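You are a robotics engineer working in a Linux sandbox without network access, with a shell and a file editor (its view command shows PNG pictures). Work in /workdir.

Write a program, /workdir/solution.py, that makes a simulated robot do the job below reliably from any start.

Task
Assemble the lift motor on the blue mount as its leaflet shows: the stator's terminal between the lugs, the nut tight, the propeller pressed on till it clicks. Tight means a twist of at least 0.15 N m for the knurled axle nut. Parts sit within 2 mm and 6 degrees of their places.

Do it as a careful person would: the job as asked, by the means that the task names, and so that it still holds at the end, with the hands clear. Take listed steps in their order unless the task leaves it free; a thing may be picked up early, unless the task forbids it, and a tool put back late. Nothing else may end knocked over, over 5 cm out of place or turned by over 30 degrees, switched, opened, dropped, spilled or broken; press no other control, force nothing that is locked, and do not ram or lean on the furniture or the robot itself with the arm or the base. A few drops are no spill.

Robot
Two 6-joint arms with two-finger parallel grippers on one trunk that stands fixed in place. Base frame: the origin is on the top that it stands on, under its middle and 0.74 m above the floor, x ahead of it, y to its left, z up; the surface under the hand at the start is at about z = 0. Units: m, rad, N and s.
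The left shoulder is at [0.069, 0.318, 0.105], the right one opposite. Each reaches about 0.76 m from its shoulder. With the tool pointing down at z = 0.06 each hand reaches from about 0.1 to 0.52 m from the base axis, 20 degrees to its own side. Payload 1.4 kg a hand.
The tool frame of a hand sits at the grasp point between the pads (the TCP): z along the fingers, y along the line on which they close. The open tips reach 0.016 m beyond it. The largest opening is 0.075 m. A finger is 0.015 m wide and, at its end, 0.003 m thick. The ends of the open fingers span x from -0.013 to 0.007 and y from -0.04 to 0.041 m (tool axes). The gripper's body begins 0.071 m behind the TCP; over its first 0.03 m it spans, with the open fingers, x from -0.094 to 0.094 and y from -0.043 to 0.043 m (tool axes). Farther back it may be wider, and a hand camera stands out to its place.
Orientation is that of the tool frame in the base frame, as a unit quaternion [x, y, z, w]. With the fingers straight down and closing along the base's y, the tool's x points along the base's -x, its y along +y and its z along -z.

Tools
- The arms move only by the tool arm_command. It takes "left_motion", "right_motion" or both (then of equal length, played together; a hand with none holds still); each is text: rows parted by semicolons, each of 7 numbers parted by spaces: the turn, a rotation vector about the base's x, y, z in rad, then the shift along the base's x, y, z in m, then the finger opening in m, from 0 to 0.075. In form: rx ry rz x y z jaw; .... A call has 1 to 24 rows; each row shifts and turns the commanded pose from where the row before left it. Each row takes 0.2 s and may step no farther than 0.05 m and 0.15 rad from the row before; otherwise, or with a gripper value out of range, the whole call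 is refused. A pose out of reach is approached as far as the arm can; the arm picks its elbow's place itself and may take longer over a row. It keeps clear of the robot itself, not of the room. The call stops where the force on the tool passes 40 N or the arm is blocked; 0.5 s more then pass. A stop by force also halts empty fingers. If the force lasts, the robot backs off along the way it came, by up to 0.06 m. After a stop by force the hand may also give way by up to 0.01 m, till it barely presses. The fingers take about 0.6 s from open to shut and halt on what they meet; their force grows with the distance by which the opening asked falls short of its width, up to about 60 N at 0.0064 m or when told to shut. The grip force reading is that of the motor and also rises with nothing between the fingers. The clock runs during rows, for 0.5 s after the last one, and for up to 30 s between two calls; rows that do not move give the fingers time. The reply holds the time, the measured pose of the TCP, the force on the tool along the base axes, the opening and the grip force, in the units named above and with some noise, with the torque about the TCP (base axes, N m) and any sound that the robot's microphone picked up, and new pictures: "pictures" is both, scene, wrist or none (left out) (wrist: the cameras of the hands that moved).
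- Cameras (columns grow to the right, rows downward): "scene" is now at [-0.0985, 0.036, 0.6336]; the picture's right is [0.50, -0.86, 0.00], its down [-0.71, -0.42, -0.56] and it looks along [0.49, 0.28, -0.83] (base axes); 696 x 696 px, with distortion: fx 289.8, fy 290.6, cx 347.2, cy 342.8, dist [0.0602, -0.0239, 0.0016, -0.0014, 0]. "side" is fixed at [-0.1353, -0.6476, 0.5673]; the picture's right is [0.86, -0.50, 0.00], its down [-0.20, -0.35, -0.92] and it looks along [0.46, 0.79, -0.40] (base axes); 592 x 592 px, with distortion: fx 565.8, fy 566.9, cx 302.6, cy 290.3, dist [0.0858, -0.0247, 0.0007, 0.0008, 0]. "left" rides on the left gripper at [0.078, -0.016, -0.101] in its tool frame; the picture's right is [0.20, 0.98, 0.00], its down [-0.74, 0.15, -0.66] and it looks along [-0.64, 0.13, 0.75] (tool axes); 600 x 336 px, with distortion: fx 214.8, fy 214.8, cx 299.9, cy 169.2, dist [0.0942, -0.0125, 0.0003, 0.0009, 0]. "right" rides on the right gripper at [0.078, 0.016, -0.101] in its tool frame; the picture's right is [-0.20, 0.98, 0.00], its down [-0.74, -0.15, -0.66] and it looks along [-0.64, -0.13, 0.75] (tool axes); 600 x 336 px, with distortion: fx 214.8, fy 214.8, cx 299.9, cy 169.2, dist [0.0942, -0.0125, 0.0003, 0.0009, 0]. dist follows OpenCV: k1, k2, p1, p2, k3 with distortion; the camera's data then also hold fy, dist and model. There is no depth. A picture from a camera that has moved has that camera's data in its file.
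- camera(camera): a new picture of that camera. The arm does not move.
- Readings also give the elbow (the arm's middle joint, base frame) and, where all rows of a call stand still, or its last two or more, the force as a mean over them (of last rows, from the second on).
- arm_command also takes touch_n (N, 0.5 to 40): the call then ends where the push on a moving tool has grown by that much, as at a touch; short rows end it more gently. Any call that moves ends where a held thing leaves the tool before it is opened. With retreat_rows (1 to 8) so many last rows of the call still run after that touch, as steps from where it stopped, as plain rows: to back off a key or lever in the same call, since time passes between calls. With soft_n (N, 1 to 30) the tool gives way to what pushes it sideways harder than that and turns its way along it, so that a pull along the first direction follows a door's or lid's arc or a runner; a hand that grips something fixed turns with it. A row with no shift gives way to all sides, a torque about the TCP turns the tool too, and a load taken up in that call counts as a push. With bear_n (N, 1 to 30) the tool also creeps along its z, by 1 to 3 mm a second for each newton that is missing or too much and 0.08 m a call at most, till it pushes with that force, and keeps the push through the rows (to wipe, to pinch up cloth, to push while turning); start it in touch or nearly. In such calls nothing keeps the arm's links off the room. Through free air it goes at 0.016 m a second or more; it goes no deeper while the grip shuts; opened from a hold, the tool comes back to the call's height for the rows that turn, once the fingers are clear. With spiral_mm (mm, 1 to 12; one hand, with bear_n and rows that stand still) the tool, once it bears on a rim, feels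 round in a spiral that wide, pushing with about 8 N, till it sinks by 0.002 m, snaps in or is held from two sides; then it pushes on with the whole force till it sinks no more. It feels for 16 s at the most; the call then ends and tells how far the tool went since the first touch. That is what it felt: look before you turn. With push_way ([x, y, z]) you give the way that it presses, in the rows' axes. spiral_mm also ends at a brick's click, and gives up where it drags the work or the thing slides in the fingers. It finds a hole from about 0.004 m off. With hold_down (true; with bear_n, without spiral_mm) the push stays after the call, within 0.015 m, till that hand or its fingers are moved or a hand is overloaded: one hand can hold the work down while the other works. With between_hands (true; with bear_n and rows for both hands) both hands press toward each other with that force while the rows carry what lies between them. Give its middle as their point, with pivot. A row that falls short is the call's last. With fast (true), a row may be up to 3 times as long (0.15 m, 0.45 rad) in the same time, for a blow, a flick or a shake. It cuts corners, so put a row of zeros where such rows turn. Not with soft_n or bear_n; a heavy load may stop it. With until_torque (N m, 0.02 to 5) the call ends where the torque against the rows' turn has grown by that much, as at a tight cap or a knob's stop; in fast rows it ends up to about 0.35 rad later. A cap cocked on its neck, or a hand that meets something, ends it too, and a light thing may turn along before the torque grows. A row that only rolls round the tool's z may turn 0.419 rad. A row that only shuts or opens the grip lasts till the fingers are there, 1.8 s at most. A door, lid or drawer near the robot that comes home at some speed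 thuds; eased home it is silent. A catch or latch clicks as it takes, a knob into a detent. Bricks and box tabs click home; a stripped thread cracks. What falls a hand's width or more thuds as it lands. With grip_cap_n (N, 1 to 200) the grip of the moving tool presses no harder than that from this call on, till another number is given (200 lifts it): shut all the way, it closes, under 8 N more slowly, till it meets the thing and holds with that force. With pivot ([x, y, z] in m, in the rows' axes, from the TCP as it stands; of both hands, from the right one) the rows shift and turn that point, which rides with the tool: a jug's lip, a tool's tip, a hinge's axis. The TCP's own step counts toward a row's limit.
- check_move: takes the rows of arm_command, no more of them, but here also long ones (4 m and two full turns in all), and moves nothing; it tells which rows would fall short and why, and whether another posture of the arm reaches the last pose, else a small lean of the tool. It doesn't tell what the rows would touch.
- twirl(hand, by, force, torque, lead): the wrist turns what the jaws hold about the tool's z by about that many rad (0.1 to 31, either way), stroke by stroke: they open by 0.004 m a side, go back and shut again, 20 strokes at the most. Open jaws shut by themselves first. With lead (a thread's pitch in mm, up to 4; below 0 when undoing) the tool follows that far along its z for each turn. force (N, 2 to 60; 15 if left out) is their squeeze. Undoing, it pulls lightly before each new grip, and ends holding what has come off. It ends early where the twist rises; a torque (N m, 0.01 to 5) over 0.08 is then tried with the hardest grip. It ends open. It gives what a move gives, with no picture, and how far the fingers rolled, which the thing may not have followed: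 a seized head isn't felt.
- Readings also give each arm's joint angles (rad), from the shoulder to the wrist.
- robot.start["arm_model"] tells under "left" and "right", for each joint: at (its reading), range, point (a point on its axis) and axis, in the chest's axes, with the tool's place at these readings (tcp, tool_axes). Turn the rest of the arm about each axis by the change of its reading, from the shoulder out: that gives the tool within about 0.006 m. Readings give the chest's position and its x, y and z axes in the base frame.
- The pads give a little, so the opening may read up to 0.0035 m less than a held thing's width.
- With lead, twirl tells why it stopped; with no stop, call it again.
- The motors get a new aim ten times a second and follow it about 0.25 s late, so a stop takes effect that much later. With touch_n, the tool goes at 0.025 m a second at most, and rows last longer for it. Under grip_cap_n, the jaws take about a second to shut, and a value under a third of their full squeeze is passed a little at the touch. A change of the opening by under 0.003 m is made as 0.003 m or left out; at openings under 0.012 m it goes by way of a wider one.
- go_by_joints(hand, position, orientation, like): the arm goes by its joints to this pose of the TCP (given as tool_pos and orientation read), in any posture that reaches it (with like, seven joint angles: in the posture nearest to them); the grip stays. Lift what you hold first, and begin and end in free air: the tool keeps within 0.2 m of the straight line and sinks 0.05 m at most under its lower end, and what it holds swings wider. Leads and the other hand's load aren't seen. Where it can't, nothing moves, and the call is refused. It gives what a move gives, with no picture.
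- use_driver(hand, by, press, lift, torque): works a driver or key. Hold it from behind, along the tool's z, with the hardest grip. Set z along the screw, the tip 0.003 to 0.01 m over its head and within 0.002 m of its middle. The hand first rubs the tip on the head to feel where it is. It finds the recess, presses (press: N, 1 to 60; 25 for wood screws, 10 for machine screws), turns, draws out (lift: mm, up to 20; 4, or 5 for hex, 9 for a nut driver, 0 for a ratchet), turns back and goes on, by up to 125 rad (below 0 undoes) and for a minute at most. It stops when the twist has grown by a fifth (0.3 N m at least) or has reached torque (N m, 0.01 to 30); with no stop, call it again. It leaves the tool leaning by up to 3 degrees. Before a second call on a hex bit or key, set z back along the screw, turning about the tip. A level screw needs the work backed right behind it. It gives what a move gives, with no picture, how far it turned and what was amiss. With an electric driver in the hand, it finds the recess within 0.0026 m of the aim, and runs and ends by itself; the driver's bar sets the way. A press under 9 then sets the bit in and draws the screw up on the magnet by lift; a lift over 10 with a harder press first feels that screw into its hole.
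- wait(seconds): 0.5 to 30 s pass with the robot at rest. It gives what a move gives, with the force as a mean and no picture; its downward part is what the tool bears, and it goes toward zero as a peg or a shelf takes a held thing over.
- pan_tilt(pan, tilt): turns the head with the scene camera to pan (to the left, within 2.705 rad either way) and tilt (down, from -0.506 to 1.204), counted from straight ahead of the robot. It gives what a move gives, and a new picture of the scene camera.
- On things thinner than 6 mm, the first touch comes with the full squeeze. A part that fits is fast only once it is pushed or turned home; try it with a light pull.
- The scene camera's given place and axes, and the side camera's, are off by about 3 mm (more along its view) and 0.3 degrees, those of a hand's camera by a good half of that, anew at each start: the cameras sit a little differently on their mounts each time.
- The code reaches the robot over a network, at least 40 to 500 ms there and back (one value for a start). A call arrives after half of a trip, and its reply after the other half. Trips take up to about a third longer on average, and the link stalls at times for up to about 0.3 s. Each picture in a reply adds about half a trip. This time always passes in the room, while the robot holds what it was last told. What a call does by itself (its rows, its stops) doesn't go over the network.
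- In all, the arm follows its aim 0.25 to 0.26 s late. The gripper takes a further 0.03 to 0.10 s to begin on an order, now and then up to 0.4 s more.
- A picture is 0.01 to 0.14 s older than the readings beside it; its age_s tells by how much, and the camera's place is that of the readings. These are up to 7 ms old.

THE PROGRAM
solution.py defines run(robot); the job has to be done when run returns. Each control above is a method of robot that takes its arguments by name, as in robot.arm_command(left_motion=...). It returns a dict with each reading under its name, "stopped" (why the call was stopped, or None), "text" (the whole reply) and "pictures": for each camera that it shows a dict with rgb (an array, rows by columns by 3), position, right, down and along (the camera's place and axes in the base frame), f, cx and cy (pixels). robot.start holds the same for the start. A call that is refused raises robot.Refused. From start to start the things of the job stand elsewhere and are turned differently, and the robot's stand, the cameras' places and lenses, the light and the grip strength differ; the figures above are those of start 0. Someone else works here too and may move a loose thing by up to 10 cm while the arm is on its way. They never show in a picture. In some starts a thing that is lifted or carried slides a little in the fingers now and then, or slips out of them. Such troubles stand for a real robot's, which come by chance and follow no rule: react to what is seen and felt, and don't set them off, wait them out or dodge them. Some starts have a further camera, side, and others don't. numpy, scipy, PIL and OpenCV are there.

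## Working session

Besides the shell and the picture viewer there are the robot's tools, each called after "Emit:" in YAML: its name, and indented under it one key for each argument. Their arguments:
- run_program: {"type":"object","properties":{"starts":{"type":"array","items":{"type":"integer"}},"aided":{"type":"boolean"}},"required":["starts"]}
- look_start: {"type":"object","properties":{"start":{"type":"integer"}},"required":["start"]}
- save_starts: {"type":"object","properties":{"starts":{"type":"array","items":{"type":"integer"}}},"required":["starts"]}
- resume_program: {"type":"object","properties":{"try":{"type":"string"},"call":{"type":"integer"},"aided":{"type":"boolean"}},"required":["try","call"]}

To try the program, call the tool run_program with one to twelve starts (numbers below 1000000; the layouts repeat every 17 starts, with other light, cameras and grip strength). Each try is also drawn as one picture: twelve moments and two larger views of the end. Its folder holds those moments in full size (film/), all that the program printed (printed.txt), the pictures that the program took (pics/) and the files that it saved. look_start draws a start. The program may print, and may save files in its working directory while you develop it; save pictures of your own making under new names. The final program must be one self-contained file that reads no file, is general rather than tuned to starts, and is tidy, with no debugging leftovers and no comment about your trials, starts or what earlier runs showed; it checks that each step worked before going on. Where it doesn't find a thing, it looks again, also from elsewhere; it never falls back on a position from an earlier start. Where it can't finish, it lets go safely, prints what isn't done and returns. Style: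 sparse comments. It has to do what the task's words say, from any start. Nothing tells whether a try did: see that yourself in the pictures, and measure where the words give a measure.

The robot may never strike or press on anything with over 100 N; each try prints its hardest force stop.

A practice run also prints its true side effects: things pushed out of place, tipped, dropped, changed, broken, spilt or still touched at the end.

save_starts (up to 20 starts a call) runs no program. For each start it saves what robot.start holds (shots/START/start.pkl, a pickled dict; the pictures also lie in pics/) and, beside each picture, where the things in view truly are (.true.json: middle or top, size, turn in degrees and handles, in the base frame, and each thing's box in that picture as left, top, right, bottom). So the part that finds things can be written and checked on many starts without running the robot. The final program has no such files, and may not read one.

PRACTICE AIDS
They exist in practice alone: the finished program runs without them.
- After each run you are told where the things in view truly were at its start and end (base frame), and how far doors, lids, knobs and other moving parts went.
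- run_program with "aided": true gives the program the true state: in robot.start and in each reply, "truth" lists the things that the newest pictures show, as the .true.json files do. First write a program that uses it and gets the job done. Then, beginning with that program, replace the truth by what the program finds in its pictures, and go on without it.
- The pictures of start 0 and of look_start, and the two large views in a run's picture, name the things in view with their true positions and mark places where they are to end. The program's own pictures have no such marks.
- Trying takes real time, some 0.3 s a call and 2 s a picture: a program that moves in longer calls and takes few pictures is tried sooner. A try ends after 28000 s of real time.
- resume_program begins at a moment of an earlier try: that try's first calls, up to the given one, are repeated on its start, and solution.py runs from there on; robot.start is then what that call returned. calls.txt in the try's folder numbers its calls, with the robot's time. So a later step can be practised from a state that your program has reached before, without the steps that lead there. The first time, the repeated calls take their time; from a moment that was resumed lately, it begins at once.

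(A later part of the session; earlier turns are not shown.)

```bash
cd /workdir/dev; cat p1_core.py p2_arm.py
```

```text
"""Assemble the lift motor: bearing, spacer, bearing, stator, bell, nut, propeller."""
import functools
import itertools
import re
from contextlib import suppress

import cv2
import numpy as np
from scipy.ndimage import map_coordinates, uniform_filter1d
from scipy.optimize import least_squares
from scipy.spatial.transform import Rotation

UP = np.array([0.0, 0.0, 1.0])
DOWN = np.diag([-1.0, 1.0, -1.0])
OPEN = 0.075
norm = np.linalg.norm
# A finger's corners in tool axes, with y counted outward from its pad.
FINGER = np.array([(x, y, z) for z, back, thick in ((0.0165, -0.004, 0.003), (-0.015, -0.022, 0.010),
                                                    (-0.04, -0.05, 0.021), (-0.054, -0.092, 0.027),
                                                    (-0.075, -0.092, 0.027))
                   for x in (0.0075, back) for y in (0, thick)])
# The underside of the gripper's body, and the camera.
HAND = np.array([(x, y, -0.071) for x in np.linspace(-0.094, 0.02, 5) for y in (-0.043, 0, 0.043)]
                + [(x, y, z) for x, z in ((0.06, -0.09), (0.094, -0.085), (0.11, -0.105)) for y in (-0.035, 0, 0.035)])


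class Mishap(Exception):
    """Something went wrong that is worth another try."""


class Trouble(Exception):
    """The job can't go on."""


def rot(vector):
    return cv2.Rodrigues(np.asarray(vector, float))[0]


def rotvec(matrix):
    return Rotation.from_matrix(matrix).as_rotvec()


def wrap(angle, period=2 * np.pi):
    return (angle + period / 2) % period - period / 2


def flat(angle):
    return np.stack([np.cos(angle), np.sin(angle), 0 * angle], -1)


def bearing_of(vector):
    return np.arctan2(vector[1], vector[0])


def attitude(heading, pitch):
    """Tool axes: the camera faces `heading` and the fingers lean that way by `pitch`."""
    return rot(heading * UP) @ rot([0, -pitch, 0]) @ DOWN


def heading_of(R):
    return bearing_of(np.cross(R[:, 1], UP))


def tilted(axis):
    """The least turn that takes the vertical to this axis."""
    return rot(np.cross(UP, axis) / np.sinc(np.arccos(min(axis[2], 1.0)) / np.pi))


def fingers(gap):
    return [(FINGER + [0, gap / 2, 0]) * [1, side, 1] for side in (1, -1)]


def hand_points(gap):
    return np.concatenate([HAND] + [np.linspace(finger[:-4], finger[4:], 4).reshape(-1, 3) for finger in fingers(gap)])


def sample(image, uv):
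    if image.ndim == 3:
        return np.stack([sample(layer, uv) for layer in np.moveaxis(image, 2, 0)], -1)
    return map_coordinates(image, [uv[..., 1], uv[..., 0]], order=1, mode="nearest")


def blur(image, sigma):
    return cv2.GaussianBlur(image, (0, 0), sigma)


class Chain:
    """Kinematics of one arm."""

    def __init__(self, start, side):
        model = start["arm_model"][side]
        self.used = [i for i, axis in enumerate(model["axis"]) if norm(axis) > 0.5]
        chest = np.array(start["chest position"])
        self.at = np.array(model["at"])[self.used]
        self.limits = np.array(model["range"])[self.used]
        self.points = np.array(model["point"])[self.used] + chest
        axes = np.array(model["axis"])[self.used]
        self.axes = axes / norm(axes, axis=1)[:, None]
        self.tcp = np.array(model["tcp"]) + chest
        self.tool = Rotation.from_matrix(np.array(model["tool_axes"]).T).as_matrix()

    def links(self, q):
        R, t, axes, points = np.eye(3), np.zeros(3), [], []
        for axis, point, angle in zip(self.axes, self.points, q - self.at):
            axes.append(R @ axis)
            points.append(R @ point + t)
            R = R @ rot(axis * angle)
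            t = points[-1] - R @ point
        return R @ self.tcp + t, R @ self.tool, np.array(axes), np.array(points)

    def pose(self, q):
        return self.links(q)[:2]

    def jacobian(self, q, point=None):
        p, _, axes, points = self.links(q)
        return np.vstack([np.cross(axes, (p if point is None else point) - points).T, axes.T])

    def solve(self, p, R, q):
        for _ in range(30):
            here, turned, axes, points = self.links(q)
            miss = np.r_[p - here, rotvec(R @ turned.T)]
            if np.abs(miss).max() < 3e-5:
                return q
            J = np.vstack([np.cross(axes, here - points).T, axes.T])
            step = np.linalg.solve(J.T @ J + 1e-5 * np.eye(6), J.T @ miss)
            q = q + step * min(1.0, 0.5 / np.abs(step).max())
        return None

    def loads(self, q):
        """Rough gravity torque on each joint, in N m."""
        p, _, axes, points = self.links(q)
        masses = [(2, 1.4, (points[1] + points[2]) / 2), (3, 1.0, (points[2] + 2 * points[3]) / 3),
                  (5, 0.9, (points[5] + p) / 2 + (points[5] - p) * 0.4)]
        torque = np.zeros(6)
        for n, mass, centre in masses:
            torque[:n] += (np.cross(centre - points[:n], -9.81 * mass * UP) * axes[:n]).sum(1)
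        return torque


class View:
    """A picture and the camera that took it."""

    def __init__(self, picture):
        self.rgb = picture["rgb"]
        self.t = np.array(picture["position"], float)
        axes = np.array([picture["right"], picture["down"], picture["along"]]).T
        self.R = Rotation.from_matrix(axes).as_matrix()
        self.K = np.array([[picture["f"], 0, picture["cx"]],
                           [0, picture.get("fy", picture["f"]), picture["cy"]], [0, 0, 1]])
        self.dist = np.array(picture.get("dist", np.zeros(5)), float)
        self.hidden = np.zeros(self.rgb.shape[:2], np.float32)
        self.cache = {}

    def project(self, points):
        local = (np.asarray(points) - self.t) @ self.R
        depth = np.maximum(local[..., 2], 1e-3)
        x, y = local[..., 0] / depth, local[..., 1] / depth
        r2 = np.minimum(x * x + y * y, 3.0)
        k1, k2, p1, p2, k3 = self.dist
        gain = 1 + r2 * (k1 + r2 * (k2 + r2 * k3))
        u = x * gain + 2 * p1 * x * y + p2 * (r2 + 2 * x * x)
        v = y * gain + p1 * (r2 + 2 * y * y) + 2 * p2 * x * y
        return np.stack([u * self.K[0, 0] + self.K[0, 2], v * self.K[1, 1] + self.K[1, 2]], -1)

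    def rays(self, uv):
        plain = cv2.undistortPoints(np.array(uv, float).reshape(-1, 1, 2), self.K, self.dist).reshape(-1, 2)
        return np.c_[plain, np.ones(len(plain))] @ self.R.T

    def shows(self, uv, margin=4):
        height, width = self.rgb.shape[:2]
        return ((uv[..., 0] > margin) & (uv[..., 0] < width - 1 - margin) & (uv[..., 1] > margin)
                & (uv[..., 1] < height - 1 - margin) & (sample(self.hidden, uv) < 0.5))

    def hide(self, points):
        """Mark the outline of a convex body as hiding what lies behind it."""
        cv2.fillConvexPoly(self.hidden, cv2.convexHull(self.project(points).round().astype(np.int32)), 1.0)


class Arm:
    """One arm. Poses are true ones: the readings plus errors learnt from views of the mount."""
    # Six joint offsets, the sag of three joints under load, and a shift of the whole arm.
    ERROR_SPREAD = np.array([0.04] * 6 + [0.002, 0.003, 0.008] + [0.004, 0.004, 0.001])
    STIFFNESS = np.array([80, 80, 80, 10, 10, 10])
    # The offset of the commanded pose, each joint's bias, and the share by which its friction is off.
    DRIVE_SPREAD = np.repeat([0.002, 0.004, 0.003, 0.15], [3, 3, 6, 6])
    DRIVE_DRIFT = np.repeat([0.0002, 0, 0.0007, 0.003], [3, 3, 6, 6])
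    SCATTER = np.array([0.004, 0.006, 0.007, 0.005, 0.004, 0.008])

    def __init__(self, robot, side):
        self.robot, self.side = robot, side
        self.chain = Chain(robot.start, side)
        self.base = self.chain.points[0] * [1, 1, 0]
        self.read(robot.start)
        self.jaw = OPEN
        self.command = self.q
        self.bias, self.friction = np.zeros(6), np.ones(6)
        self.doubt = np.diag(self.DRIVE_SPREAD ** 2)
        self.errors = np.zeros(12)
        self.sightings = []
        self.lens_shift = np.zeros(3)
        self.middle = 0.0
        self.sounds = set()
        view = View(robot.start["pictures"][side])
        self.lens_R = self.chain.tool.T @ view.R
        self.lens_t = self.chain.tool.T @ (view.t - self.reading("tool_pos"))
        self.lens_readings = [self.lens_t]

    def reading(self, name):
        return np.array(self.reply[f"{self.side}_{name}"])

    def read(self, reply):
        self.reply = reply
        self.q = self.reading("joint angles")[self.chain.used]

    @property
    def gap(self):
        return float(self.reading("finger_gap"))

    def bent(self, q):
        return q + self.errors[:6] + np.r_[0, self.errors[6:9], 0, 0] * self.chain.loads(q)

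    def pose(self, q=None):
        p, R = self.chain.pose(self.bent(self.q if q is None else q))
        return p + self.errors[9:], R

    def eye(self, q=None):
        p, R = self.pose(q)
        return p + R @ (self.lens_t + self.lens_shift), R @ self.lens_R

    def tool(self, view):
        """The tool's pose that goes with a view's."""
        R = view.R @ self.lens_R.T
        return view.t - R @ (self.lens_t + self.lens_shift), R

    def learn(self, view, point, weight):
        """Fit the errors to one more view. `weight` tells how well its pose is known, taken about `point`."""
        self.sightings.append((view.q, view.t, view.R, point, weight))

        def residuals(errors):
            self.errors, misses = errors, []
            for q, t, R, pivot, weight in self.sightings:
                eye, axes = self.eye(q)
                turn = axes @ R.T
                misses.append(weight @ np.r_[eye + turn @ (pivot - t) - pivot, rotvec(turn)])
            return np.concatenate(misses)

        self.errors = refine(residuals, self.errors, np.zeros(12), self.ERROR_SPREAD, 1.0, robust=False)[0]

    def outward(self, p):
        return bearing_of(p - self.base)

    def solve(self, p, R, seed=None):
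        """Motor angles for a true pose, or None if it is out of reach."""
        if seed is None:
            seed = self.chain.at.copy()
            seed[0] += self.chain.axes[0, 2] * wrap(self.outward(p) - self.outward(self.chain.tcp))
            seed[5] = self.chain.axes[5, 2] * wrap(heading_of(R) - self.outward(p))
        true = self.chain.solve(p - self.errors[9:], R, seed)
        if true is None:
            return None
        q = true - (self.bent(true) - true)
        return q if self.slack(q) > 0 else None

    def slack(self, q):
        low, high = self.chain.limits.T
        return min((q - low).min() - 0.05, (high - q).min() - 0.05, q[2] - 0.25)

    def lean(self, p, R, seed=None):
        """Like solve, but lets the fingers lean outward as far as it takes."""
        axis = np.cross(flat(self.outward(p)), UP)
        for angle in np.arange(0, 1.0, 0.04):
            q = self.solve(p, rot(axis * angle) @ R, seed)
            if q is not None:
                return q
        raise Mishap(f"the {self.side} arm can't reach {p.round(3)}")

    def band(self, q):
        """How far each joint trails its command through friction."""
        shoulder = 0.004 + 0.0025 * abs(self.chain.loads(q)[1])
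        return self.friction * [0.005, shoulder, 0.017, 0.012, 0.0098, 0.012]

    def adapt(self, lead, moved):
        """Kalman filter on where the joints that moved have come to rest."""
        to_joints, trail = np.linalg.inv(self.chain.jacobian(self.q)), lead * self.band(self.q)
        H = np.c_[to_joints, np.eye(6), np.diag(trail)][moved]
        gain = self.doubt @ H.T @ np.linalg.inv(H @ self.doubt @ H.T + np.diag(self.SCATTER[moved] ** 2))
        change = gain @ np.clip(self.command - self.q - self.bias - trail, -0.025, 0.025)[moved]
        self.doubt += np.diag(self.DRIVE_DRIFT ** 2) - gain @ H @ self.doubt
        self.command = self.command - to_joints @ change[:6]
        self.bias += change[6:12]
        self.friction *= 1 + change[12:]

    def send(self, commands, **options):
        rows = []
        p0, R0 = self.chain.pose(self.command)
        for command in commands:
            p1, R1 = self.chain.pose(command)
            turn, shift = rotvec(R1 @ R0.T), p1 - p0
            n = int(max(norm(turn) / 0.148, norm(shift) / 0.049)) + 1
            rows += [" ".join(f"{v:.6f}" for v in [*turn / n, *shift / n, self.jaw])] * n
            p0, R0 = p1, R1
        for i in range(0, len(rows), 24):
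            self.read(self.robot.arm_command(**{self.side + "_motion": "; ".join(rows[i:i + 24])}, **options))
            self.sounds.update(re.findall("[a-z]+", str(self.reply.get("heard"))))
            if self.reply["stopped"] or "out of reach" in self.reply["text"]:
                self.command = self.q
                self.doubt[:6] = self.doubt[:, :6] = 0
                self.doubt[:6, :6] = np.diag(self.DRIVE_SPREAD[:6] ** 2)
                return False
        self.command = commands[-1]
        return True

    def follow(self, path, rest=1, free=True, **options):
        """Run through motor angles, leading each joint by its friction."""
        start = last = self.q
        lead = np.clip((self.command - start - self.bias) / self.band(start), -1, 1)
        commands = []
        for q in path:
            lead = np.where(np.abs(q - last) > 4e-4, np.sign(q - last), lead * 0.5)
            commands.append(q + self.bias + lead * self.band(q))
            last = q
        done = self.send(commands + commands[-1:] * rest, **options)
        if done and free and rest and np.abs(last - self.q).max() < 0.05:
            self.adapt(lead, (np.abs(lead) == 1) & (lead * (self.q - start) > -0.002))
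        return done

    def line(self, p, R, step, twist):
        """Motor angles along a path that is straight unless it has to curve round the arm's base."""
        p0, R0 = self.pose()
        a0, a1 = self.outward(p0), self.outward(p)
        r0, r1 = norm((p0 - self.base)[:2]), norm((p - self.base)[:2])
        rolls, tilts = [], []
        for angle, axes in ((a0, R0), (a1, R)):
            heading = heading_of(axes)
            rolls.append(wrap(heading - angle))
            tilts.append(rotvec(rot(-heading * UP) @ axes @ DOWN))
        swing = wrap(a1 - a0)
        length = norm([swing * (r0 + r1) / 2, r1 - r0, p[2] - p0[2]])
        turn = abs(swing + rolls[1] - rolls[0]) + norm(tilts[1] - tilts[0])
        n = int(max(length / step, turn / twist)) + 1
        path, q = [], self.q
        for s in np.arange(1, n + 1) / n:
            angle, shares = a0 + s * swing, np.array([1 - s, s])
            chord = np.sinc(swing / np.pi) / (shares * np.sinc(shares * swing / np.pi) / [r0, r1]).sum()
            point = self.base + flat(angle) * max(chord, min(r0, r1, 0.22)) + UP * (p0[2] + s * (p[2] - p0[2]))
            heading = angle + rolls[0] + s * (rolls[1] - rolls[0])
            q = self.lean(point, rot(heading * UP) @ rot(tilts[0] + s * (tilts[1] - tilts[0])) @ DOWN, q)
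            path.append(q)
        return path

    def move(self, p, R, step=0.03, twist=0.13, **options):
        return self.follow(self.line(np.asarray(p, float), R, step, twist), **options)

    def levers(self, point):
        """How far a point of the tool moves for each joint's turn."""
        return self.chain.jacobian(self.bent(self.q), point - self.errors[9:])[:3]

    def nudge(self, point, shift):
        """Shift a point of the tool a little, with few joints: the wrist's are the finest."""
        q, joints = self.q.copy(), [3, 4] if abs(shift[2]) < 0.002 else [1, 3, 4]
        q[joints] += np.linalg.solve(self.levers(point)[:len(joints), joints], shift[:len(joints)])
        return self.follow([q], rest=2)

    def twist_off(self, rise):
        """Rise while turning to and fro, so that the held part comes loose from what it sits on."""
        (p, R), path, swing = self.pose(), [self.q], min(0.2, 1.98 - abs(self.q[5]))
        for s in np.arange(1, 31) / 30:
            path.append(self.lean(p + UP * rise * s, rot(UP * swing * np.sin(6 * np.pi * s)) @ R, path[-1]))
        return self.follow(path[1:], free=False)

    def press(self, point, force):
        """Push straight down at a point of the tool."""
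        give = -self.levers(point)[2] / self.STIFFNESS
        return self.follow([self.q + give * f for f in np.linspace(max(force - 6, 1), force, 3)], rest=2, free=False)

    def relax(self):
        self.send([self.q + self.bias] * 2)

    def grip(self, opening):
        self.jaw = float(np.clip(opening, 0, OPEN))
        self.send([self.command] * 2)

    def look(self):
        view = View(self.robot.camera(camera=self.side)["pictures"][self.side])
        p, R = self.chain.pose(self.q)
        self.lens_readings.append(R.T @ (view.t - p))
        R = view.R @ self.lens_R.T
        self.q = view.q = self.chain.solve(view.t - R @ np.median(self.lens_readings, axis=0), R, self.q)
        return self.mask(view)

    def mask(self, view):
        view.t, view.R = self.lens_t + self.lens_shift, self.lens_R
        palm = np.array([(x, y, z) for x in (0.01, -0.05) for y in (-0.045, 0.045) for z in (-0.06, -0.1)])
        for body in fingers(self.gap) + [palm]:
            view.hide(np.maximum(body, [-0.045, -1, -1]))
        view.t, view.R = self.eye(view.q)
        return view
```

```bash
cd /workdir/dev; sed -n 1,400p p8_job.py
```

```text
class Job:
    PARKED = {"left": 0.95, "right": -0.35}

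    def __init__(self, robot):
        self.robot = robot
        self.arms = self.left, self.right = Arm(robot, "left"), Arm(robot, "right")
        reach = np.min([norm(BENCH - arm.base[:2], axis=-1) for arm in self.arms], 0)
        self.allowed = (reach > 0.08) & (reach < 0.56) & (BENCH[..., 0] > 0.03)
        self.arm, self.mount = self.left, None
        self.done, self.things, self.pegs = [], {}, []
        self.bench, self.before, self.fallen = np.full((*BENCH.shape[:2], 3), np.nan, np.float32), {}, set()
        self.held = self.taken = self.heading = self.last_seen = None
        self.felt = False
        self.tries, self.random = 0, np.random.default_rng(0)

    @property
    def step(self):
        return STEPS[len(self.done)]

    @property
    def stack_top(self):
        return max([Mount.TIP] + [step.top for step in self.done])

    @property
    def unsure(self):
        """Whether only a touch can tell how deep the held part sits in the fingers."""
        return self.step.shape is NUT and not self.felt

    @property
    def clicked(self):
        return self.step.shape is PROPELLER and any(arm.sounds & {"snap", "click"} for arm in self.arms)

    # Moving

    def check_hold(self):
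        if self.held and self.arm.gap < 2 * self.step.shape.radius - 0.007:
            self.last_seen, self.held = self.held.moved(*self.arm.pose()), None
            self.fallen.add(self.step.shape)
            raise Mishap("it slipped out of the fingers")

    def move(self, arm, p, R, **options):
        smooth = arm.move(p, R, **options)
        self.check_hold()
        if norm(arm.pose()[0] - p) > (0.03 if smooth else 0.012) and options.get("rest", 1):
            raise Mishap(f"something held up the {arm.side} arm")

    def foot(self):
        """The middle of the held part's underside, in tool axes."""
        return self.held.top - self.held.axis * self.step.shape.height

    def cruising_height(self, arm):
        if self.held and arm is self.arm:
            return self.stack_top + 0.016 + max(self.foot()[2], 0.014)
        return self.stack_top + 0.045

    def rise(self, arm):
        p, R = arm.pose()
        if p[2] < self.cruising_height(arm) - 0.007:
            self.move(arm, np.r_[p[:2], self.cruising_height(arm)], R, step=0.015)

    def travel(self, arm, p, R):
        """Up, across and down."""
        height = self.cruising_height(arm)
        if norm((arm.pose()[0] - p)[:2]) > 0.02:
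            self.rise(arm)
            if p[2] < height - 0.007:
                self.move(arm, np.r_[p[:2], height], R)
        self.move(arm, p, R, rest=2)

    def park(self, arm, angle=None):
        angle = self.PARKED[arm.side] if angle is None else angle
        if arm is self.left:
            # A wall stands to the left of the work.
            room = max(self.robot.start["left_tool_pos"][1], self.mount.centre[1] + 0.42 if self.mount else 0)
            angle = min(angle, np.arcsin(np.clip((room - arm.base[1]) / 0.27, 0, 1)))
        p = arm.base + flat(angle) * 0.27 + UP * 0.15
        if norm(arm.pose()[0] - p) > 0.03:
            self.travel(arm, p, attitude(angle, 0.08))

    def clear_away(self):
        for arm in self.arms:
            self.park(arm)

    def use(self, arm):
        self.park(self.right if arm is self.left else self.left)
        self.arm = arm
        if not arm.sightings:
            self.calibrate(arm)

    def planner(self, arm, target):
        obstacles = self.pegs + spot_neighbours(self.bench)
        for shape in {step.shape for step in STEPS[len(self.done) + 1:]}:
            for place in self.things.get(shape, []):
                obstacles += footprint(shape, place)
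        obstacles = [one for one in obstacles if norm(one[:2] - target.top[:2]) > 0.015]
        return Planner(arm, self.mount, self.done, obstacles, lambda: 0.4 * self.tries * self.random.random())

    # Looking

    def hide_stack(self, view):
        ring = flat(np.linspace(0, 6, 16))
        for step in self.done:
            rim = self.mount.centre + ring * (step.shape.radius + 0.002)
            view.hide(np.r_[rim + UP * step.seat, rim + UP * step.top])
        return view

    def scene(self):
        view = View(self.robot.camera(camera="scene")["pictures"]["scene"])
        cube = np.array([(x, y, z) for x in (-1, 1) for y in (-1, 1) for z in (-1, 1)]) * 0.028
        for arm in self.arms:
            p, R, axes, joints = arm.chain.links(arm.q)
            view.hide(p + hand_points(arm.gap) @ R.T)
            for one, other in zip(joints, joints[1:]):
                view.hide(np.r_[one + cube, other + cube])
            # The forearm rises from the elbow on a wide bracket.
            crest = np.cross(axes[2], joints[3] - joints[2]) * 0.25
            elbow = joints[2] + 1.3 * cube
            view.hide(np.r_[elbow, elbow + crest * np.sign(crest[2]), joints[3] + cube])
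        self.bench = bench_colours(self.hide_stack(view), self.bench)
        for step in STEPS[len(self.done) + 1:]:
            places = [place for score, place in spot(view, step.shape, self.allowed) if score > step.score]
            if places:
                self.things[step.shape] = places
        return view

    def overviews(self):
        """Pictures of the bench, each with less in the way or from somewhere else."""
        yield self.scene()
        self.clear_away()
        yield self.scene()
        self.park(self.left, -0.6)
        yield self.scene()
        self.park(self.left)
        for pan in (-0.2, 0.45):
            self.robot.pan_tilt(pan=pan, tilt=1.0)
            yield self.scene()
        for arm, angles in ((self.left, (0.9, 0.1, -0.7)), (self.right, (0.9, 0.2))):
            for angle in angles:
                self.park(self.right if arm is self.left else self.left)
                self.park(arm, angle)
                yield self.hide_stack(arm.look())

    def find_mount(self):
        best = 0.55
        for count, view in enumerate(self.overviews()):
            score, mount = spot_mount(view, self.allowed)
            note("mount", score, mount and mount.centre, mount and mount.yaw)
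            if score > best:
                best, self.mount = score, mount
            if best > 0.78 or self.mount and count > 1:
                offsets = BENCH - self.mount.centre[:2]
                self.allowed &= (norm(offsets, axis=-1) < 0.42) & (offsets[..., 0] < 0.19)
                return
        raise Trouble("the blue mount isn't in sight")

    def calibrate(self, arm):
        """Learn the arm's errors from views of the mount."""
        outward, views = arm.outward(self.mount.centre), []
        arm.jaw = OPEN
        for roll, pitch in ((0, 0.05), (1.2, 0.1), (-1.2, 0.1), (0, 0.3), (0.6, 0.15), (-0.6, 0.15)):
            p = self.mount.centre + flat(outward + roll) * 0.015 + UP * (self.stack_top + 0.052)
            self.travel(arm, p, attitude(outward + roll, pitch))
            views.append(arm.look())
            if len(views) < 4:
                continue
            seat_camera(arm, views)
            arm.sightings, arm.errors = [], np.zeros(12)
            for view in views:
                doubt = (0.005, 0.02) if arm.sightings else (0.015, 0.08)
                if self.mount.track(arm.mask(view), *doubt):
                    arm.learn(view, self.mount.tip, view.weight)
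            note("cal", arm.side, [v.support for v in views], arm.errors, arm.lens_shift)
            if len(arm.sightings) >= 4:
                return
        if len(arm.sightings) < 2:
            arm.sightings = []
            raise Mishap(f"the {arm.side} hand's camera doesn't make out the mount")

    def sight(self):
        """A hand view whose pose is measured against the mount."""
        view = self.arm.look()
        if not (self.mount.track(view, 0.004, 0.015) or self.mount.track(self.arm.mask(view), 0.01, 0.05)):
            raise Mishap("the mount isn't in sight")
        return view

    def by_reach(self, point):
        able = [arm for arm in self.arms if norm(self.mount.centre - arm.base) < 0.53]
        if not able:
            raise Trouble("the mount is out of reach")
        return sorted(able, key=lambda arm: norm(point - arm.base))

    def hover(self, guess, rolls):
        """A hand view of a place from a safe height, or None if it is out of reach."""
        arm = self.by_reach(guess.top)[0]
        pose = self.planner(arm, guess).vantage(guess.top, self.stack_top + 0.045, rolls)
        if pose is None:
            return None
        self.use(arm)
        arm.jaw = OPEN
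        self.travel(arm, *pose)
        return self.hide_stack(arm.look())

    def rolled(self, view):
        """Two more views of the same place, with the wrist rolled either way."""
        for roll in (0.8, -0.8):
            q = np.r_[view.q[:5], np.clip(view.q[5] + roll, -1.9, 1.9)]
            self.arm.follow(np.linspace(self.arm.q, q, 13)[1:], rest=2)
            yield self.hide_stack(self.arm.look())

    def inspect(self, guess):
        """Look for the part round a place. After a fall it can lie at any height, so the guess itself comes first."""
        step = self.step
        for rolls in (ROLLS[::2], np.array([1.0, 1.4]), np.array([-1.0, -1.4])):
            view = self.hover(guess, rolls)
            if view is None:
                continue
            near = self.allowed & (norm(BENCH - guess.top[:2], axis=-1) < 0.16)
            places = [(1, guess)] * (step.shape in self.fallen) + spot(view, step.shape, near)[:3]
            for score, place in places:
                found, share = step.shape.locate(view, place, 0.006, 12)
                note("inspect", score, share, found.top, found.way, true(step.shape, found))
                if score > step.score - 0.1 and share > step.share * 0.8:
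                    break
            else:
                # A glint can spoil one view of it.
                if places and places[0][0] > step.score - 0.12:
                    continue
                return None
            if step.shape is NUT:
                return self.triangulate(view, found)
            if step.shape is not STATOR or found.way is not None:
                return found
            guess = found
        return None

    def triangulate(self, view, found):
        """The nut's outline hardly tells its distance: cross several lines of sight."""
        lines = [(view.t, found.top)]
        for other in self.rolled(view):
            seen, share = NUT.locate(other, found, 0.003, 14)
            if share > self.step.share * 0.8:
                lines.append((other.t, seen.top))
        if len(lines) < 2:
            return None
        across = [np.eye(3) - np.outer(top - eye, top - eye) / norm(top - eye) ** 2 for eye, top in lines]
        top = np.linalg.solve(sum(across), sum(part @ eye for part, (eye, _) in zip(across, lines)))
        note("tri", len(lines), top)
        return Place(top) if norm(top - found.top) < 0.022 else None

    def changes(self):
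        return novelty(self.before[self.step.shape], self.bench, self.step.shape) * self.allowed

    def guesses(self, untried):
        """Where the part may be: the likely places of each overview, and the doubtful ones last."""
        step, doubtful, last = self.step, [], self.last_seen
        if step.shape in self.fallen:
            self.clear_away()
        elif last:
            yield last
        for view in self.overviews():
            if step.shape in self.fallen:
                changes = spot_changes(self.changes(), last.top if last else self.mount.centre)
                yield from itertools.islice(filter(untried, changes), 2)
                yield from [last] if last else []
            for score, place in spot(view, step.shape, self.allowed):
                if score > step.score:
                    yield place
                elif score > step.score - 0.14:
                    doubtful.append((score, place))
        yield from [place for _, place in sorted(doubtful, key=lambda pair: -pair[0])[:8]]

    def find(self):
        def untried(place):
            return all(norm(place.top[:2] - other[:2]) > 0.02 for other in tried)

        tried = spot_neighbours(self.bench)
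        for guess in filter(untried, self.guesses(untried)):
            tried.append(guess.top)
            if self.step.shape in self.fallen:
                guess = self.stand_up(guess)
            found = guess and self.inspect(guess)
            if found:
                return found
        raise Mishap("it isn't in sight")

    def over_axle(self, place):
        return norm((place.top - self.mount.centre)[:2]) < 0.006

    def on_axle(self, view, guess):
        """The part as it sits on the axle, or None."""
        shape, best = self.step.shape, (None, self.step.share * 0.6)
        if self.step.top < Mount.TIP:
            rim = self.mount.centre + flat(np.linspace(0, 6, 12)) * 0.0045
            view.hide(np.r_[rim + UP * self.step.top, rim + UP * Mount.TIP])
        for rise in (0, 0.008, 0.018):
            top = self.mount.centre + UP * (guess.top[2] + rise)
            found, share = shape.fit(view, Place(top, UP, guess.way), [0.0003, 0.0003, 0.005], 0.01, 4)
            note("axle", share, found.top - self.mount.centre, found.way, true(shape, found))
            if share > best[1] + 0.1 * bool(best[0]) and norm((found.top - top)[:2]) < 0.002:
                best = (found, share)
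        return best[0]

    def measure(self, guess, reach):
        """The part under the open hand, and the TCP as the same picture has it."""
        step, shape, arm = self.step, self.step.shape, self.arm
        if self.over_axle(guess):
            view = self.sight()
            found = self.on_axle(view, guess)
            if found is None:
                raise Mishap("it isn't on the axle")
            return found, arm.tool(view)[0]
        view = arm.look()
        found, share = shape.locate(view, guess, 0.0003 if shape is NUT else 0.008, reach)
        note("measure", share, found.top, found.axis[:2], found.way, true(shape, found))
        if share < step.share:
            raise Mishap("it isn't where it was")
        return found, arm.pose(view.q)[0]

    def regard(self, view):
        """Bring the held part's place in the fingers up to date."""
        self.check_hold()
        shape, (p, R) = self.step.shape, self.arm.tool(view)
        guess, fits = self.held.moved(p, R), []
        spreads = ([0.002, 0.001, 0.0001 if self.felt else 0.0007], [0.005, 0.002, 0.005])
        if shape.plain:
            spreads = ([0.001, 0.0002 if shape is SPACER else 0.001, 0.0001], [0.001, 0.0005, 0.005])
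        for spread, tilt, reach in zip(spreads, (0.01 if shape.plain else 0.02, 0.15), (3, 14)):
            fits.append(shape.fit(view, guess, R @ np.diag(spread) ** 2 @ R.T, tilt, reach))
        slid = fits[1][1] > fits[0][1] + 0.2 and norm(fits[1][0].top - fits[0][0].top) > 0.0015
        note(" held", fits[0][1], fits[0][0].within(p, R).top, fits[0][0].within(p, R).axis[:2], fits[1][1], fits[1][0].within(p, R).top, "SLID" * int(slid))
        found, share = fits[int(slid)]
        if share > 0.15:
            self.held = found.within(p, R)
            self.felt &= not slid
        if shape is BEARING:
            self.arm.middle = self.held.top[1]

    # Handling

    def settle(self, found, R, lift, slack, reach=8):
        """Set the open fingers `lift` above their hold on the part. Returns its place, the TCP and the miss."""
        step, arm, miss = self.step, self.arm, UP
        for count in range(8):
            found, p = self.measure(found, 8 if count else reach)
            self.last_seen = found
            last, miss, ease = miss, step.grasp(found, R) + found.axis * lift - p, min(count, 5)
            note(" miss", miss)
            low, high = (-0.008, 0.008) if lift else (-0.002 - step.depth * ease / 20, 0.002 + ease / 3000)
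            if norm(miss[:2]) < slack * (1 + ease / 4) and low < miss[2] < high:
                return found, p, miss
            if norm(miss - last) < 0.3 * norm(last) and miss[2] < 0.001 and not self.over_axle(found):
                # The fingertips stand on something.
                if miss[2] < -0.006:
                    break
                arm.nudge(arm.pose()[0], miss * [1, 1, 0] + UP * 0.004)
            elif norm(miss) > 0.007:
                self.move(arm, arm.pose()[0] + miss, R, step=0.01, rest=2)
            else:
                arm.nudge(arm.pose()[0], miss)
        self.pegs += [[*(p + R @ finger[0])[:2], 0.003, p[2] - 0.008] for finger in fingers(arm.gap)]
        raise Mishap("the fingers don't get round it")

    def straddle(self, guess, R):
        """Bring the open fingers down round the part. Returns its place, also in tool axes."""
        step, arm = self.step, self.arm
        arm.jaw, lift = step.opening, step.depth + 0.012
        self.travel(arm, step.grasp(guess, R) + guess.axis * lift, R)
        found, _, miss = self.settle(guess, R, lift, 0.003, 18)
        R = tilted(found.axis) @ tilted(guess.axis).T @ R
        self.move(arm, arm.pose()[0] + miss - found.axis * lift, R, step=0.01, rest=2)
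        found, p, _ = self.settle(found, R, 0, 0.0015)
        return found, found.within(p, arm.pose()[1])

    def grips(self):
        return abs(self.arm.gap - 2 * self.step.shape.radius + 0.0015) < 0.0027

    def take(self, found):
        step, shape = self.step, self.step.shape
        self.last_seen = found
        for arm in self.by_reach(found.top):
            plan = self.planner(arm, found).transfer(step, found)
            if plan:
                break
        else:
            raise Mishap("neither hand reaches it")
        self.use(arm)
        R, self.heading = plan
        found, held = self.straddle(found, R)
        arm.grip(0)
        note("grip", arm.gap)
        if not self.grips():
            raise Mishap("the fingers didn't close on it")
        held.top[1] = arm.middle
        self.held, self.felt = held, self.over_axle(found)
        if not self.over_axle(found):
            self.taken = found, heading_of(R)
        if shape in (BEARING, SPACER):
            self.pegs.append([*found.top[:2], 0.007, 0.024])
```

```bash
cd /workdir/dev; sed -n 400,800p p8_job.py
```

```text
            self.pegs.append([*found.top[:2], 0.007, 0.024])
        self.regard(arm.look())

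    def lift(self):
        arm, found = self.arm, self.last_seen
        if self.step.shape in (BEARING, SPACER):
            # Pulled straight off its peg, it can take the light board along.
            arm.twist_off(0.012)
        p, R = arm.pose()
        if self.step.shape is PROPELLER and not self.over_axle(found):
            # A blade may lie under the mount's flange.
            offset = (found.top - self.mount.centre) * [1, 1, 0]
            away = offset - found.way * np.clip(offset @ found.way, -0.14, 0.14)
            if norm(away) < 0.06:
                p = p + UP * 0.006
                self.move(arm, p, R, step=0.004)
                p = p + away * (0.068 / norm(away) - 1)
                self.move(arm, p, R, step=0.01)
        self.move(arm, p + UP * 0.02, R, step=0.007, rest=0)

    def upright(self):
        """The tool's axes that hold the part upright and turned as the leaflet shows."""
        R = attitude(self.heading, 0)
        R = tilted(R @ self.held.axis).T @ R
        return R if self.held.way is None else rot(UP * self.misturn(R @ self.held.way)) @ R

    def misturn(self, way):
        return wrap(self.mount.yaw + np.pi - bearing_of(way), np.pi if self.step.shape is PROPELLER else 2 * np.pi)

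    def gauge(self):
        """The held part's foot from the mount's middle, and how far the arm's own figure for it is off."""
        view = self.sight()
        self.regard(view)
        p, R = self.arm.tool(view)
        foot = p + R @ self.foot()
        note(" foot", view.support, foot - self.mount.centre, (R @ self.held.axis)[:2], true(self.step.shape, Place(foot)))
        return foot - self.mount.centre, foot - self.foot_point()

    def foot_point(self):
        p, R = self.arm.pose()
        return p + R @ self.foot()

    def carry(self, foot, **options):
        R = self.upright()
        self.move(self.arm, self.mount.centre + foot - R @ self.foot(), R, rest=2, **options)

    def aim(self, height, slack, aside=0.0):
        """Bring the held part over the axle, allowing for the arc on which the shoulder will lower it."""
        arm, fine = self.arm, slack < 0.001
        for count in range(9):
            foot, error = self.gauge()
            miss = UP * height + flat(arm.outward(self.mount.centre) + np.pi / 2) * aside - foot
            miss[2] *= not -0.0055 < miss[2] < 0.0045
            arc = arm.levers(self.foot_point())[:, 1]
            miss += fine * (arc / arc[2] - UP) * (foot[2] + miss[2] - self.step.entry)
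            askew = norm(rotvec(self.upright() @ arm.pose()[1].T) * [1, 1, 1.7 * (self.held.way is not None)])
            if fine and askew > 0.06 and count < 3 or norm(miss[:2]) > 0.006 or abs(miss[2]) > 0.01:
                self.carry(foot + miss - error, step=0.01)
            elif norm(miss) > slack * (1 + count / 10):
                arm.nudge(self.foot_point(), miss)
            else:
                return error
        raise Mishap("it doesn't come to rest over the axle")

    def sink(self, level, depth):
        """Lower the held part by the shoulder alone to `depth` below `level`. Tells whether it stands on something."""
        arm = self.arm
        start, heights = arm.q, [self.foot_point()[2]]
        for target in level - np.arange(0.003, depth + 0.012, 0.004):
            goal, lever = arm.q.copy(), arm.levers(self.foot_point())[2, 1]
            drop = max(heights[0] - target + lever * (goal[1] - start[1]), 0.001)
            goal[1] -= drop / lever
            arm.follow(np.linspace(arm.q, goal, 3 if heights[1:] else 3 + int(drop / 0.005))[1:], free=False)
            note(" enter", self.foot_point() - self.mount.centre - UP * level, arm.reading("ft_force") / 1000)
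            heights.append(self.foot_point()[2])
            if not level - depth < heights[-1] < target + 0.009:
                break
        return abs(heights[-1] - heights[-2]) < 0.002

    def enter(self, error):
        """Lower the part onto its guide. Tells whether that took it."""
        step, arm, start = self.step, self.arm, self.arm.q
        enough = 0.012 if self.unsure else min(0.011 if step.shape.plain else 0.006, 0.7 * (step.entry - step.release))
        stands = self.sink(step.entry - error[2], enough)
        depth = step.entry - self.gauge()[0][2]
        if depth > enough * 0.7 and not self.unsure:
            return True
        if stands and (step.entry == Mount.TIP or self.tries):
            # It stands on the axle's end, which tells how far from the camera it really is.
            ray = self.held.top - arm.lens_t - arm.lens_shift
            self.held.top += ray * (depth - 0.0007) / (arm.pose()[1] @ ray)[2]
            self.felt = True
        arm.follow([start], rest=2, free=False)
        return False

    def place(self):
        step, arm = self.step, self.arm
        R, clear = self.upright(), self.stack_top + 0.016
        self.travel(arm, self.mount.centre + UP * clear - R @ self.foot(), R)
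        error = self.gauge()[1]
        for count in range(5):
            if self.unsure:
                self.enter(self.aim(step.entry + 0.013, 0.0015, aside=0.0055))
            elif not count and step.entry < self.stack_top:
                error = self.aim(clear, 0.003)
            if not count:
                self.carry(UP * (step.entry + 0.0075) - error, step=0.008)
            error = self.aim(step.entry + 0.007, 0.0007)
            if not self.unsure and self.enter(error):
                break
        else:
            self.felt = False
            raise Mishap("it doesn't go onto the axle")
        for extra in (0, 0.005, 0.01):
            if self.foot_point()[2] + error[2] < step.release + 0.002:
                break
            self.carry(UP * (step.release - extra) - error, step=0.006, free=False)
            note(" lower", self.foot_point() + error - self.mount.centre, arm.reading("ft_force") / 1000)
        if step.shape is PROPELLER:
            self.click()
        self.let_go()

    def click(self):
        arm = self.arm
        for force in (14, 20, 26, 32, 32):
            arm.press(self.foot_point(), force)
            note(" press", self.foot_point() - self.mount.centre, arm.reading("ft_force") / 1000, arm.sounds)
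            if force > 20 and not self.clicked:
                # The click can also come as the push eases.
                arm.relax()
            self.check_hold()
            if self.clicked:
                return
        raise Mishap("it doesn't click")

    def release(self):
        arm, opening = self.arm, 2 * self.step.shape.radius + 0.014
        arm.relax()
        for _ in range(3):
            arm.grip(opening)
            if arm.gap > opening - 0.005:
                return
            # The fingers press on something round them: ease off, or it would hold the hand, and open higher up.
            arm.grip(arm.gap - 0.003)
            p, R = arm.pose()
            arm.move(p + UP * 0.01, R, rest=2, free=False)
        raise Mishap("the fingers don't open")

    def let_go(self):
        self.last_seen, self.held = self.held.moved(*self.arm.pose()), None
        self.release()
        p, R = self.arm.pose()
        self.move(self.arm, np.r_[p[:2], max(self.stack_top, self.last_seen.top[2]) + 0.04], R, step=0.012)

    def put_back(self):
        """Set the held part down where it was taken, or beside its peg."""
        taken, self.heading = self.taken
        foot = taken.top - UP * self.step.shape.height
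        if self.step.shape in (BEARING, SPACER):
            foot += flat(bearing_of(self.mount.centre - foot)) * 0.025
        R = attitude(self.heading, 0)
        R = tilted(R @ self.held.axis).T @ R
        self.travel(self.arm, foot + UP * 0.008 - R @ self.foot(), R)
        self.sink(foot[2], 0.02)
        self.let_go()

    def turn_over(self, middle, axis, way):
        """Take a part that has tipped over, turn it toward upright and set it down. Returns roughly where."""
        step, arm = self.step, self.arm
        self.scene()
        plan = self.planner(arm, Place(middle)).overturn(step, middle, axis, way, free_room(self.bench))
        if plan is None:
            raise Mishap("it lies out of reach")
        (p, R), (spot, turned) = plan
        arm.jaw = step.opening - 0.011 * (step.shape is PROPELLER)
        self.travel(arm, p - R[:, 2] * 0.015 + UP * 0.022, R)
        # The arm's errors are different when the hand leans far.
        view = arm.look()
        score, seen = match_pose([view], step.shape, middle, [(axis, way)], 0.018)[:2]
        if score > 0.7 * step.likeness:
            ray = (middle - view.t) / norm(middle - view.t)
            p = p + np.cross(ray, np.cross(seen - middle, ray))
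        note("again", score, p - plan[0][0])
        arm.move(p, R, step=0.008, rest=2, free=False)
        note("reach", arm.pose()[0] - p, (arm.look(), true(step.shape, Place(middle)))[1], middle)
        arm.relax()
        arm.grip(0)
        note("grip", arm.gap)
        if arm.gap < 1.4 * step.shape.radius:
            raise Mishap("the fingers didn't close on it")
        self.move(arm, p + UP * 0.025, R, step=0.008, rest=0)
        height = self.cruising_height(arm) + max(step.shape.radius - 0.015, 0)
        self.move(arm, np.r_[p[:2], height], attitude(heading_of(R), 0.1))
        self.move(arm, np.r_[spot[:2], height], attitude(heading_of(turned), 0))
        self.move(arm, spot + UP * 0.035, turned)
        self.last_seen = Place(spot)
        note("carried", arm.gap, (arm.look(), true(step.shape, Place(spot)))[1])
        if arm.gap < step.shape.radius:
            raise Mishap("it slipped out of the fingers")
        arm.move(spot - UP * 0.007, turned, step=0.006, rest=2, free=False)
        note("down", arm.pose()[0] - spot, arm.reading("ft_force") / 1000)
        self.release()
        self.move(arm, spot + UP * 0.045, turned, step=0.012)
        return self.last_seen

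    def stand_up(self, guess):
        """Look at a part that may have tipped over, and turn it till it stands. Returns where, or None."""
        shape = self.step.shape
        change = self.changes()[norm(BENCH - guess.top[:2], axis=-1) < 0.02].max(initial=0)
        note("new", float(change), guess.top)
        for _ in range(7):
            view = self.hover(guess, ROLLS[3:-3:2])
            if view is None:
                return None
            views, on_mount = [view, *self.rolled(view)], norm((guess.top - self.mount.centre)[:2]) < 0.06
            poses = [how_it_lies(views, shape, np.r_[guess.top[:2], z]) for z in (0.016, 0.04)[:1 + on_mount]]
            score, middle, axis, way = max(poses, key=lambda pose: pose[0])
            note("lies", score, middle, np.degrees(np.arccos(np.clip(axis[2], -1, 1))), np.degrees(bearing_of(axis)), true(shape, Place(middle)))
            if score < self.step.likeness or self.over_axle(Place(middle)) and middle[2] < self.step.seat:
                return None
            if shape in REVERSIBLE and axis[2] < 0:
                axis = -axis
            moved, guess = norm((middle - guess.top)[:2]), Place(middle + UP * shape.height / 2, UP, way)
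            if moved < 0.024:
                if axis[2] > 0.96:
                    return guess
                if change < (0.1 if shape.radius < 0.015 else 0.03) and score < self.step.likeness + 0.15:
                    # What was there before the fall is something else.
                    return None
                guess = self.turn_over(middle, axis, way)
        raise Mishap("it doesn't stay upright")

    def resists(self):
        """Whether the held nut stands a steady twist. The arm's own friction can end a stroke too."""
        for _ in range(3):
            p, R = self.arm.pose()
            self.arm.move(p, rot(-0.08 * UP) @ R, twist=0.025, rest=3, free=False)
            note(" twist", self.arm.reading("moment")[2], rotvec(self.arm.pose()[1] @ R.T)[2])
            if self.arm.reading("moment")[2] < 0.24:
                return False
        return True

    def tighten(self, nut):
        """Screw the nut down stroke by stroke."""
        step, arm, swing = self.step, self.by_reach(nut.top)[0], 1.1
        self.use(arm)
        R = attitude(arm.outward(nut.top) + swing, 0)
        nut = self.straddle(nut, R)[0]
        for _ in range(36):
            low = nut.top[2] < step.top + 0.003
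            arm.grip(0)
            if not self.grips():
                raise Mishap("the fingers didn't close on it")
            p, turned = arm.pose()
            easy = arm.move(p - UP * 0.0005, rot(-2 * swing * UP) @ turned, twist=0.04 if low else 0.13, free=False,
                            until_torque=0.22)
            note("stroke", nut.top - self.mount.centre, arm.q[5], arm.reading("moment")[2], arm.reading("ft_force") / 1000, easy)
            tight = low and not easy and self.resists()
            self.release()
            if tight:
                return self.rise(arm)
            self.move(arm, p, R, rest=2)
            nut = self.settle(nut, R, 0, 0.003)[0]
        raise Mishap("it doesn't come tight")

    def examine(self):
        """The part on the axle, or None if it isn't there."""
        step, seen = self.step, self.last_seen
        if not seen or norm((seen.top - self.mount.centre)[:2]) > 0.012:
            return None
        arm, found, sighted = self.arm, None, False
        above = self.mount.centre + UP * max(self.cruising_height(arm), step.top + 0.04)
        for count, roll in enumerate((0, 0, 0.8, -0.8)):
            if count or norm((arm.pose()[0] - above)[:2]) > 0.02:
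                heading = arm.outward(above) + roll
                self.travel(arm, above - flat(arm.outward(above)) * 0.01 * count, attitude(heading, 0.1))
            with suppress(Mishap):
                found, sighted = self.on_axle(self.sight(), Place(UP * step.top, UP, seen.way)) or found, True
            # The spacer's plain outline can seem too high from one side.
            if found and (step.shape is not SPACER or found.top[2] < step.top + 0.003):
                break
        if not sighted:
            raise Mishap("the mount isn't in sight")
        return found

    def fit(self):
        """Work on the present step, from wherever it was left, until the part is seen in its place."""
        step = self.step
        if self.held and self.tries % 3 == 2:
            self.put_back()
        for _ in range(3):
            if not self.held:
                found = self.examine()
                if found and step.shape is NUT and found.top[2] < step.release + NUT.height + 0.002:
                    return self.tighten(found)
                if found and (self.clicked if step.shape is PROPELLER else found.top[2] < step.top + 0.003):
                    if found.way is None or abs(self.misturn(found.way)) < 0.08:
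                        return
                self.take(found or self.find())
                if self.clicked:
                    self.carry(self.foot_point() - self.mount.centre, free=False)
                    self.let_go()
                    continue
                self.lift()
            self.place()
        raise Mishap("it doesn't sit in its place")

    def recover(self):
        self.arm.relax()
        with suppress(Mishap):
            self.check_hold()
        if self.held and self.clicked:
            self.let_go()
        if not self.held and self.arm.gap < self.step.opening - 0.004:
            self.arm.grip(self.step.opening)
        self.rise(self.arm)

    def assemble(self):
        self.find_mount()
        with suppress(Mishap):
            self.clear_away()
        self.scene()
        for arm in self.by_reach(self.mount.centre):
            with suppress(Mishap):
                self.use(arm)
        for step in STEPS:
            self.last_seen, self.left.sounds, self.right.sounds = None, set(), set()
            self.before.setdefault(step.shape, self.bench)
            for self.tries in range(10):
                try:
                    note("==", step.shape.name, self.tries)
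                    if self.tries > 1:
                        self.fallen.add(step.shape)
                    if self.tries:
                        self.recover()
                    self.fit()
                    break
                except Mishap as mishap:
                    note("MISHAP", mishap)
                    reason = mishap
            else:
                raise Trouble(f"{step.shape.name}: {reason}")
            self.done.append(step)

    def withdraw(self):
        """Leave the hands empty and clear of the work."""
        with suppress(Mishap, self.robot.Refused):
            if self.held:
                self.put_back()
        for arm in self.arms:
            with suppress(Mishap, self.robot.Refused):
                if self.held and arm is self.arm:
                    self.let_go()
                self.park(arm)


def run(robot):
    robot = Spy(robot)  # debug
    job = Job(robot)
    JOB[:] = [job]  # debug
    try:
        job.assemble()
        print("The lift motor is assembled.")
    except (Trouble, Mishap, robot.Refused) as trouble:
        print(f"Not done: {', '.join(step.shape.name for step in STEPS[len(job.done):])} ({trouble}).")
    finally:  # debug
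        dump(robot)  # debug
    job.withdraw()
```

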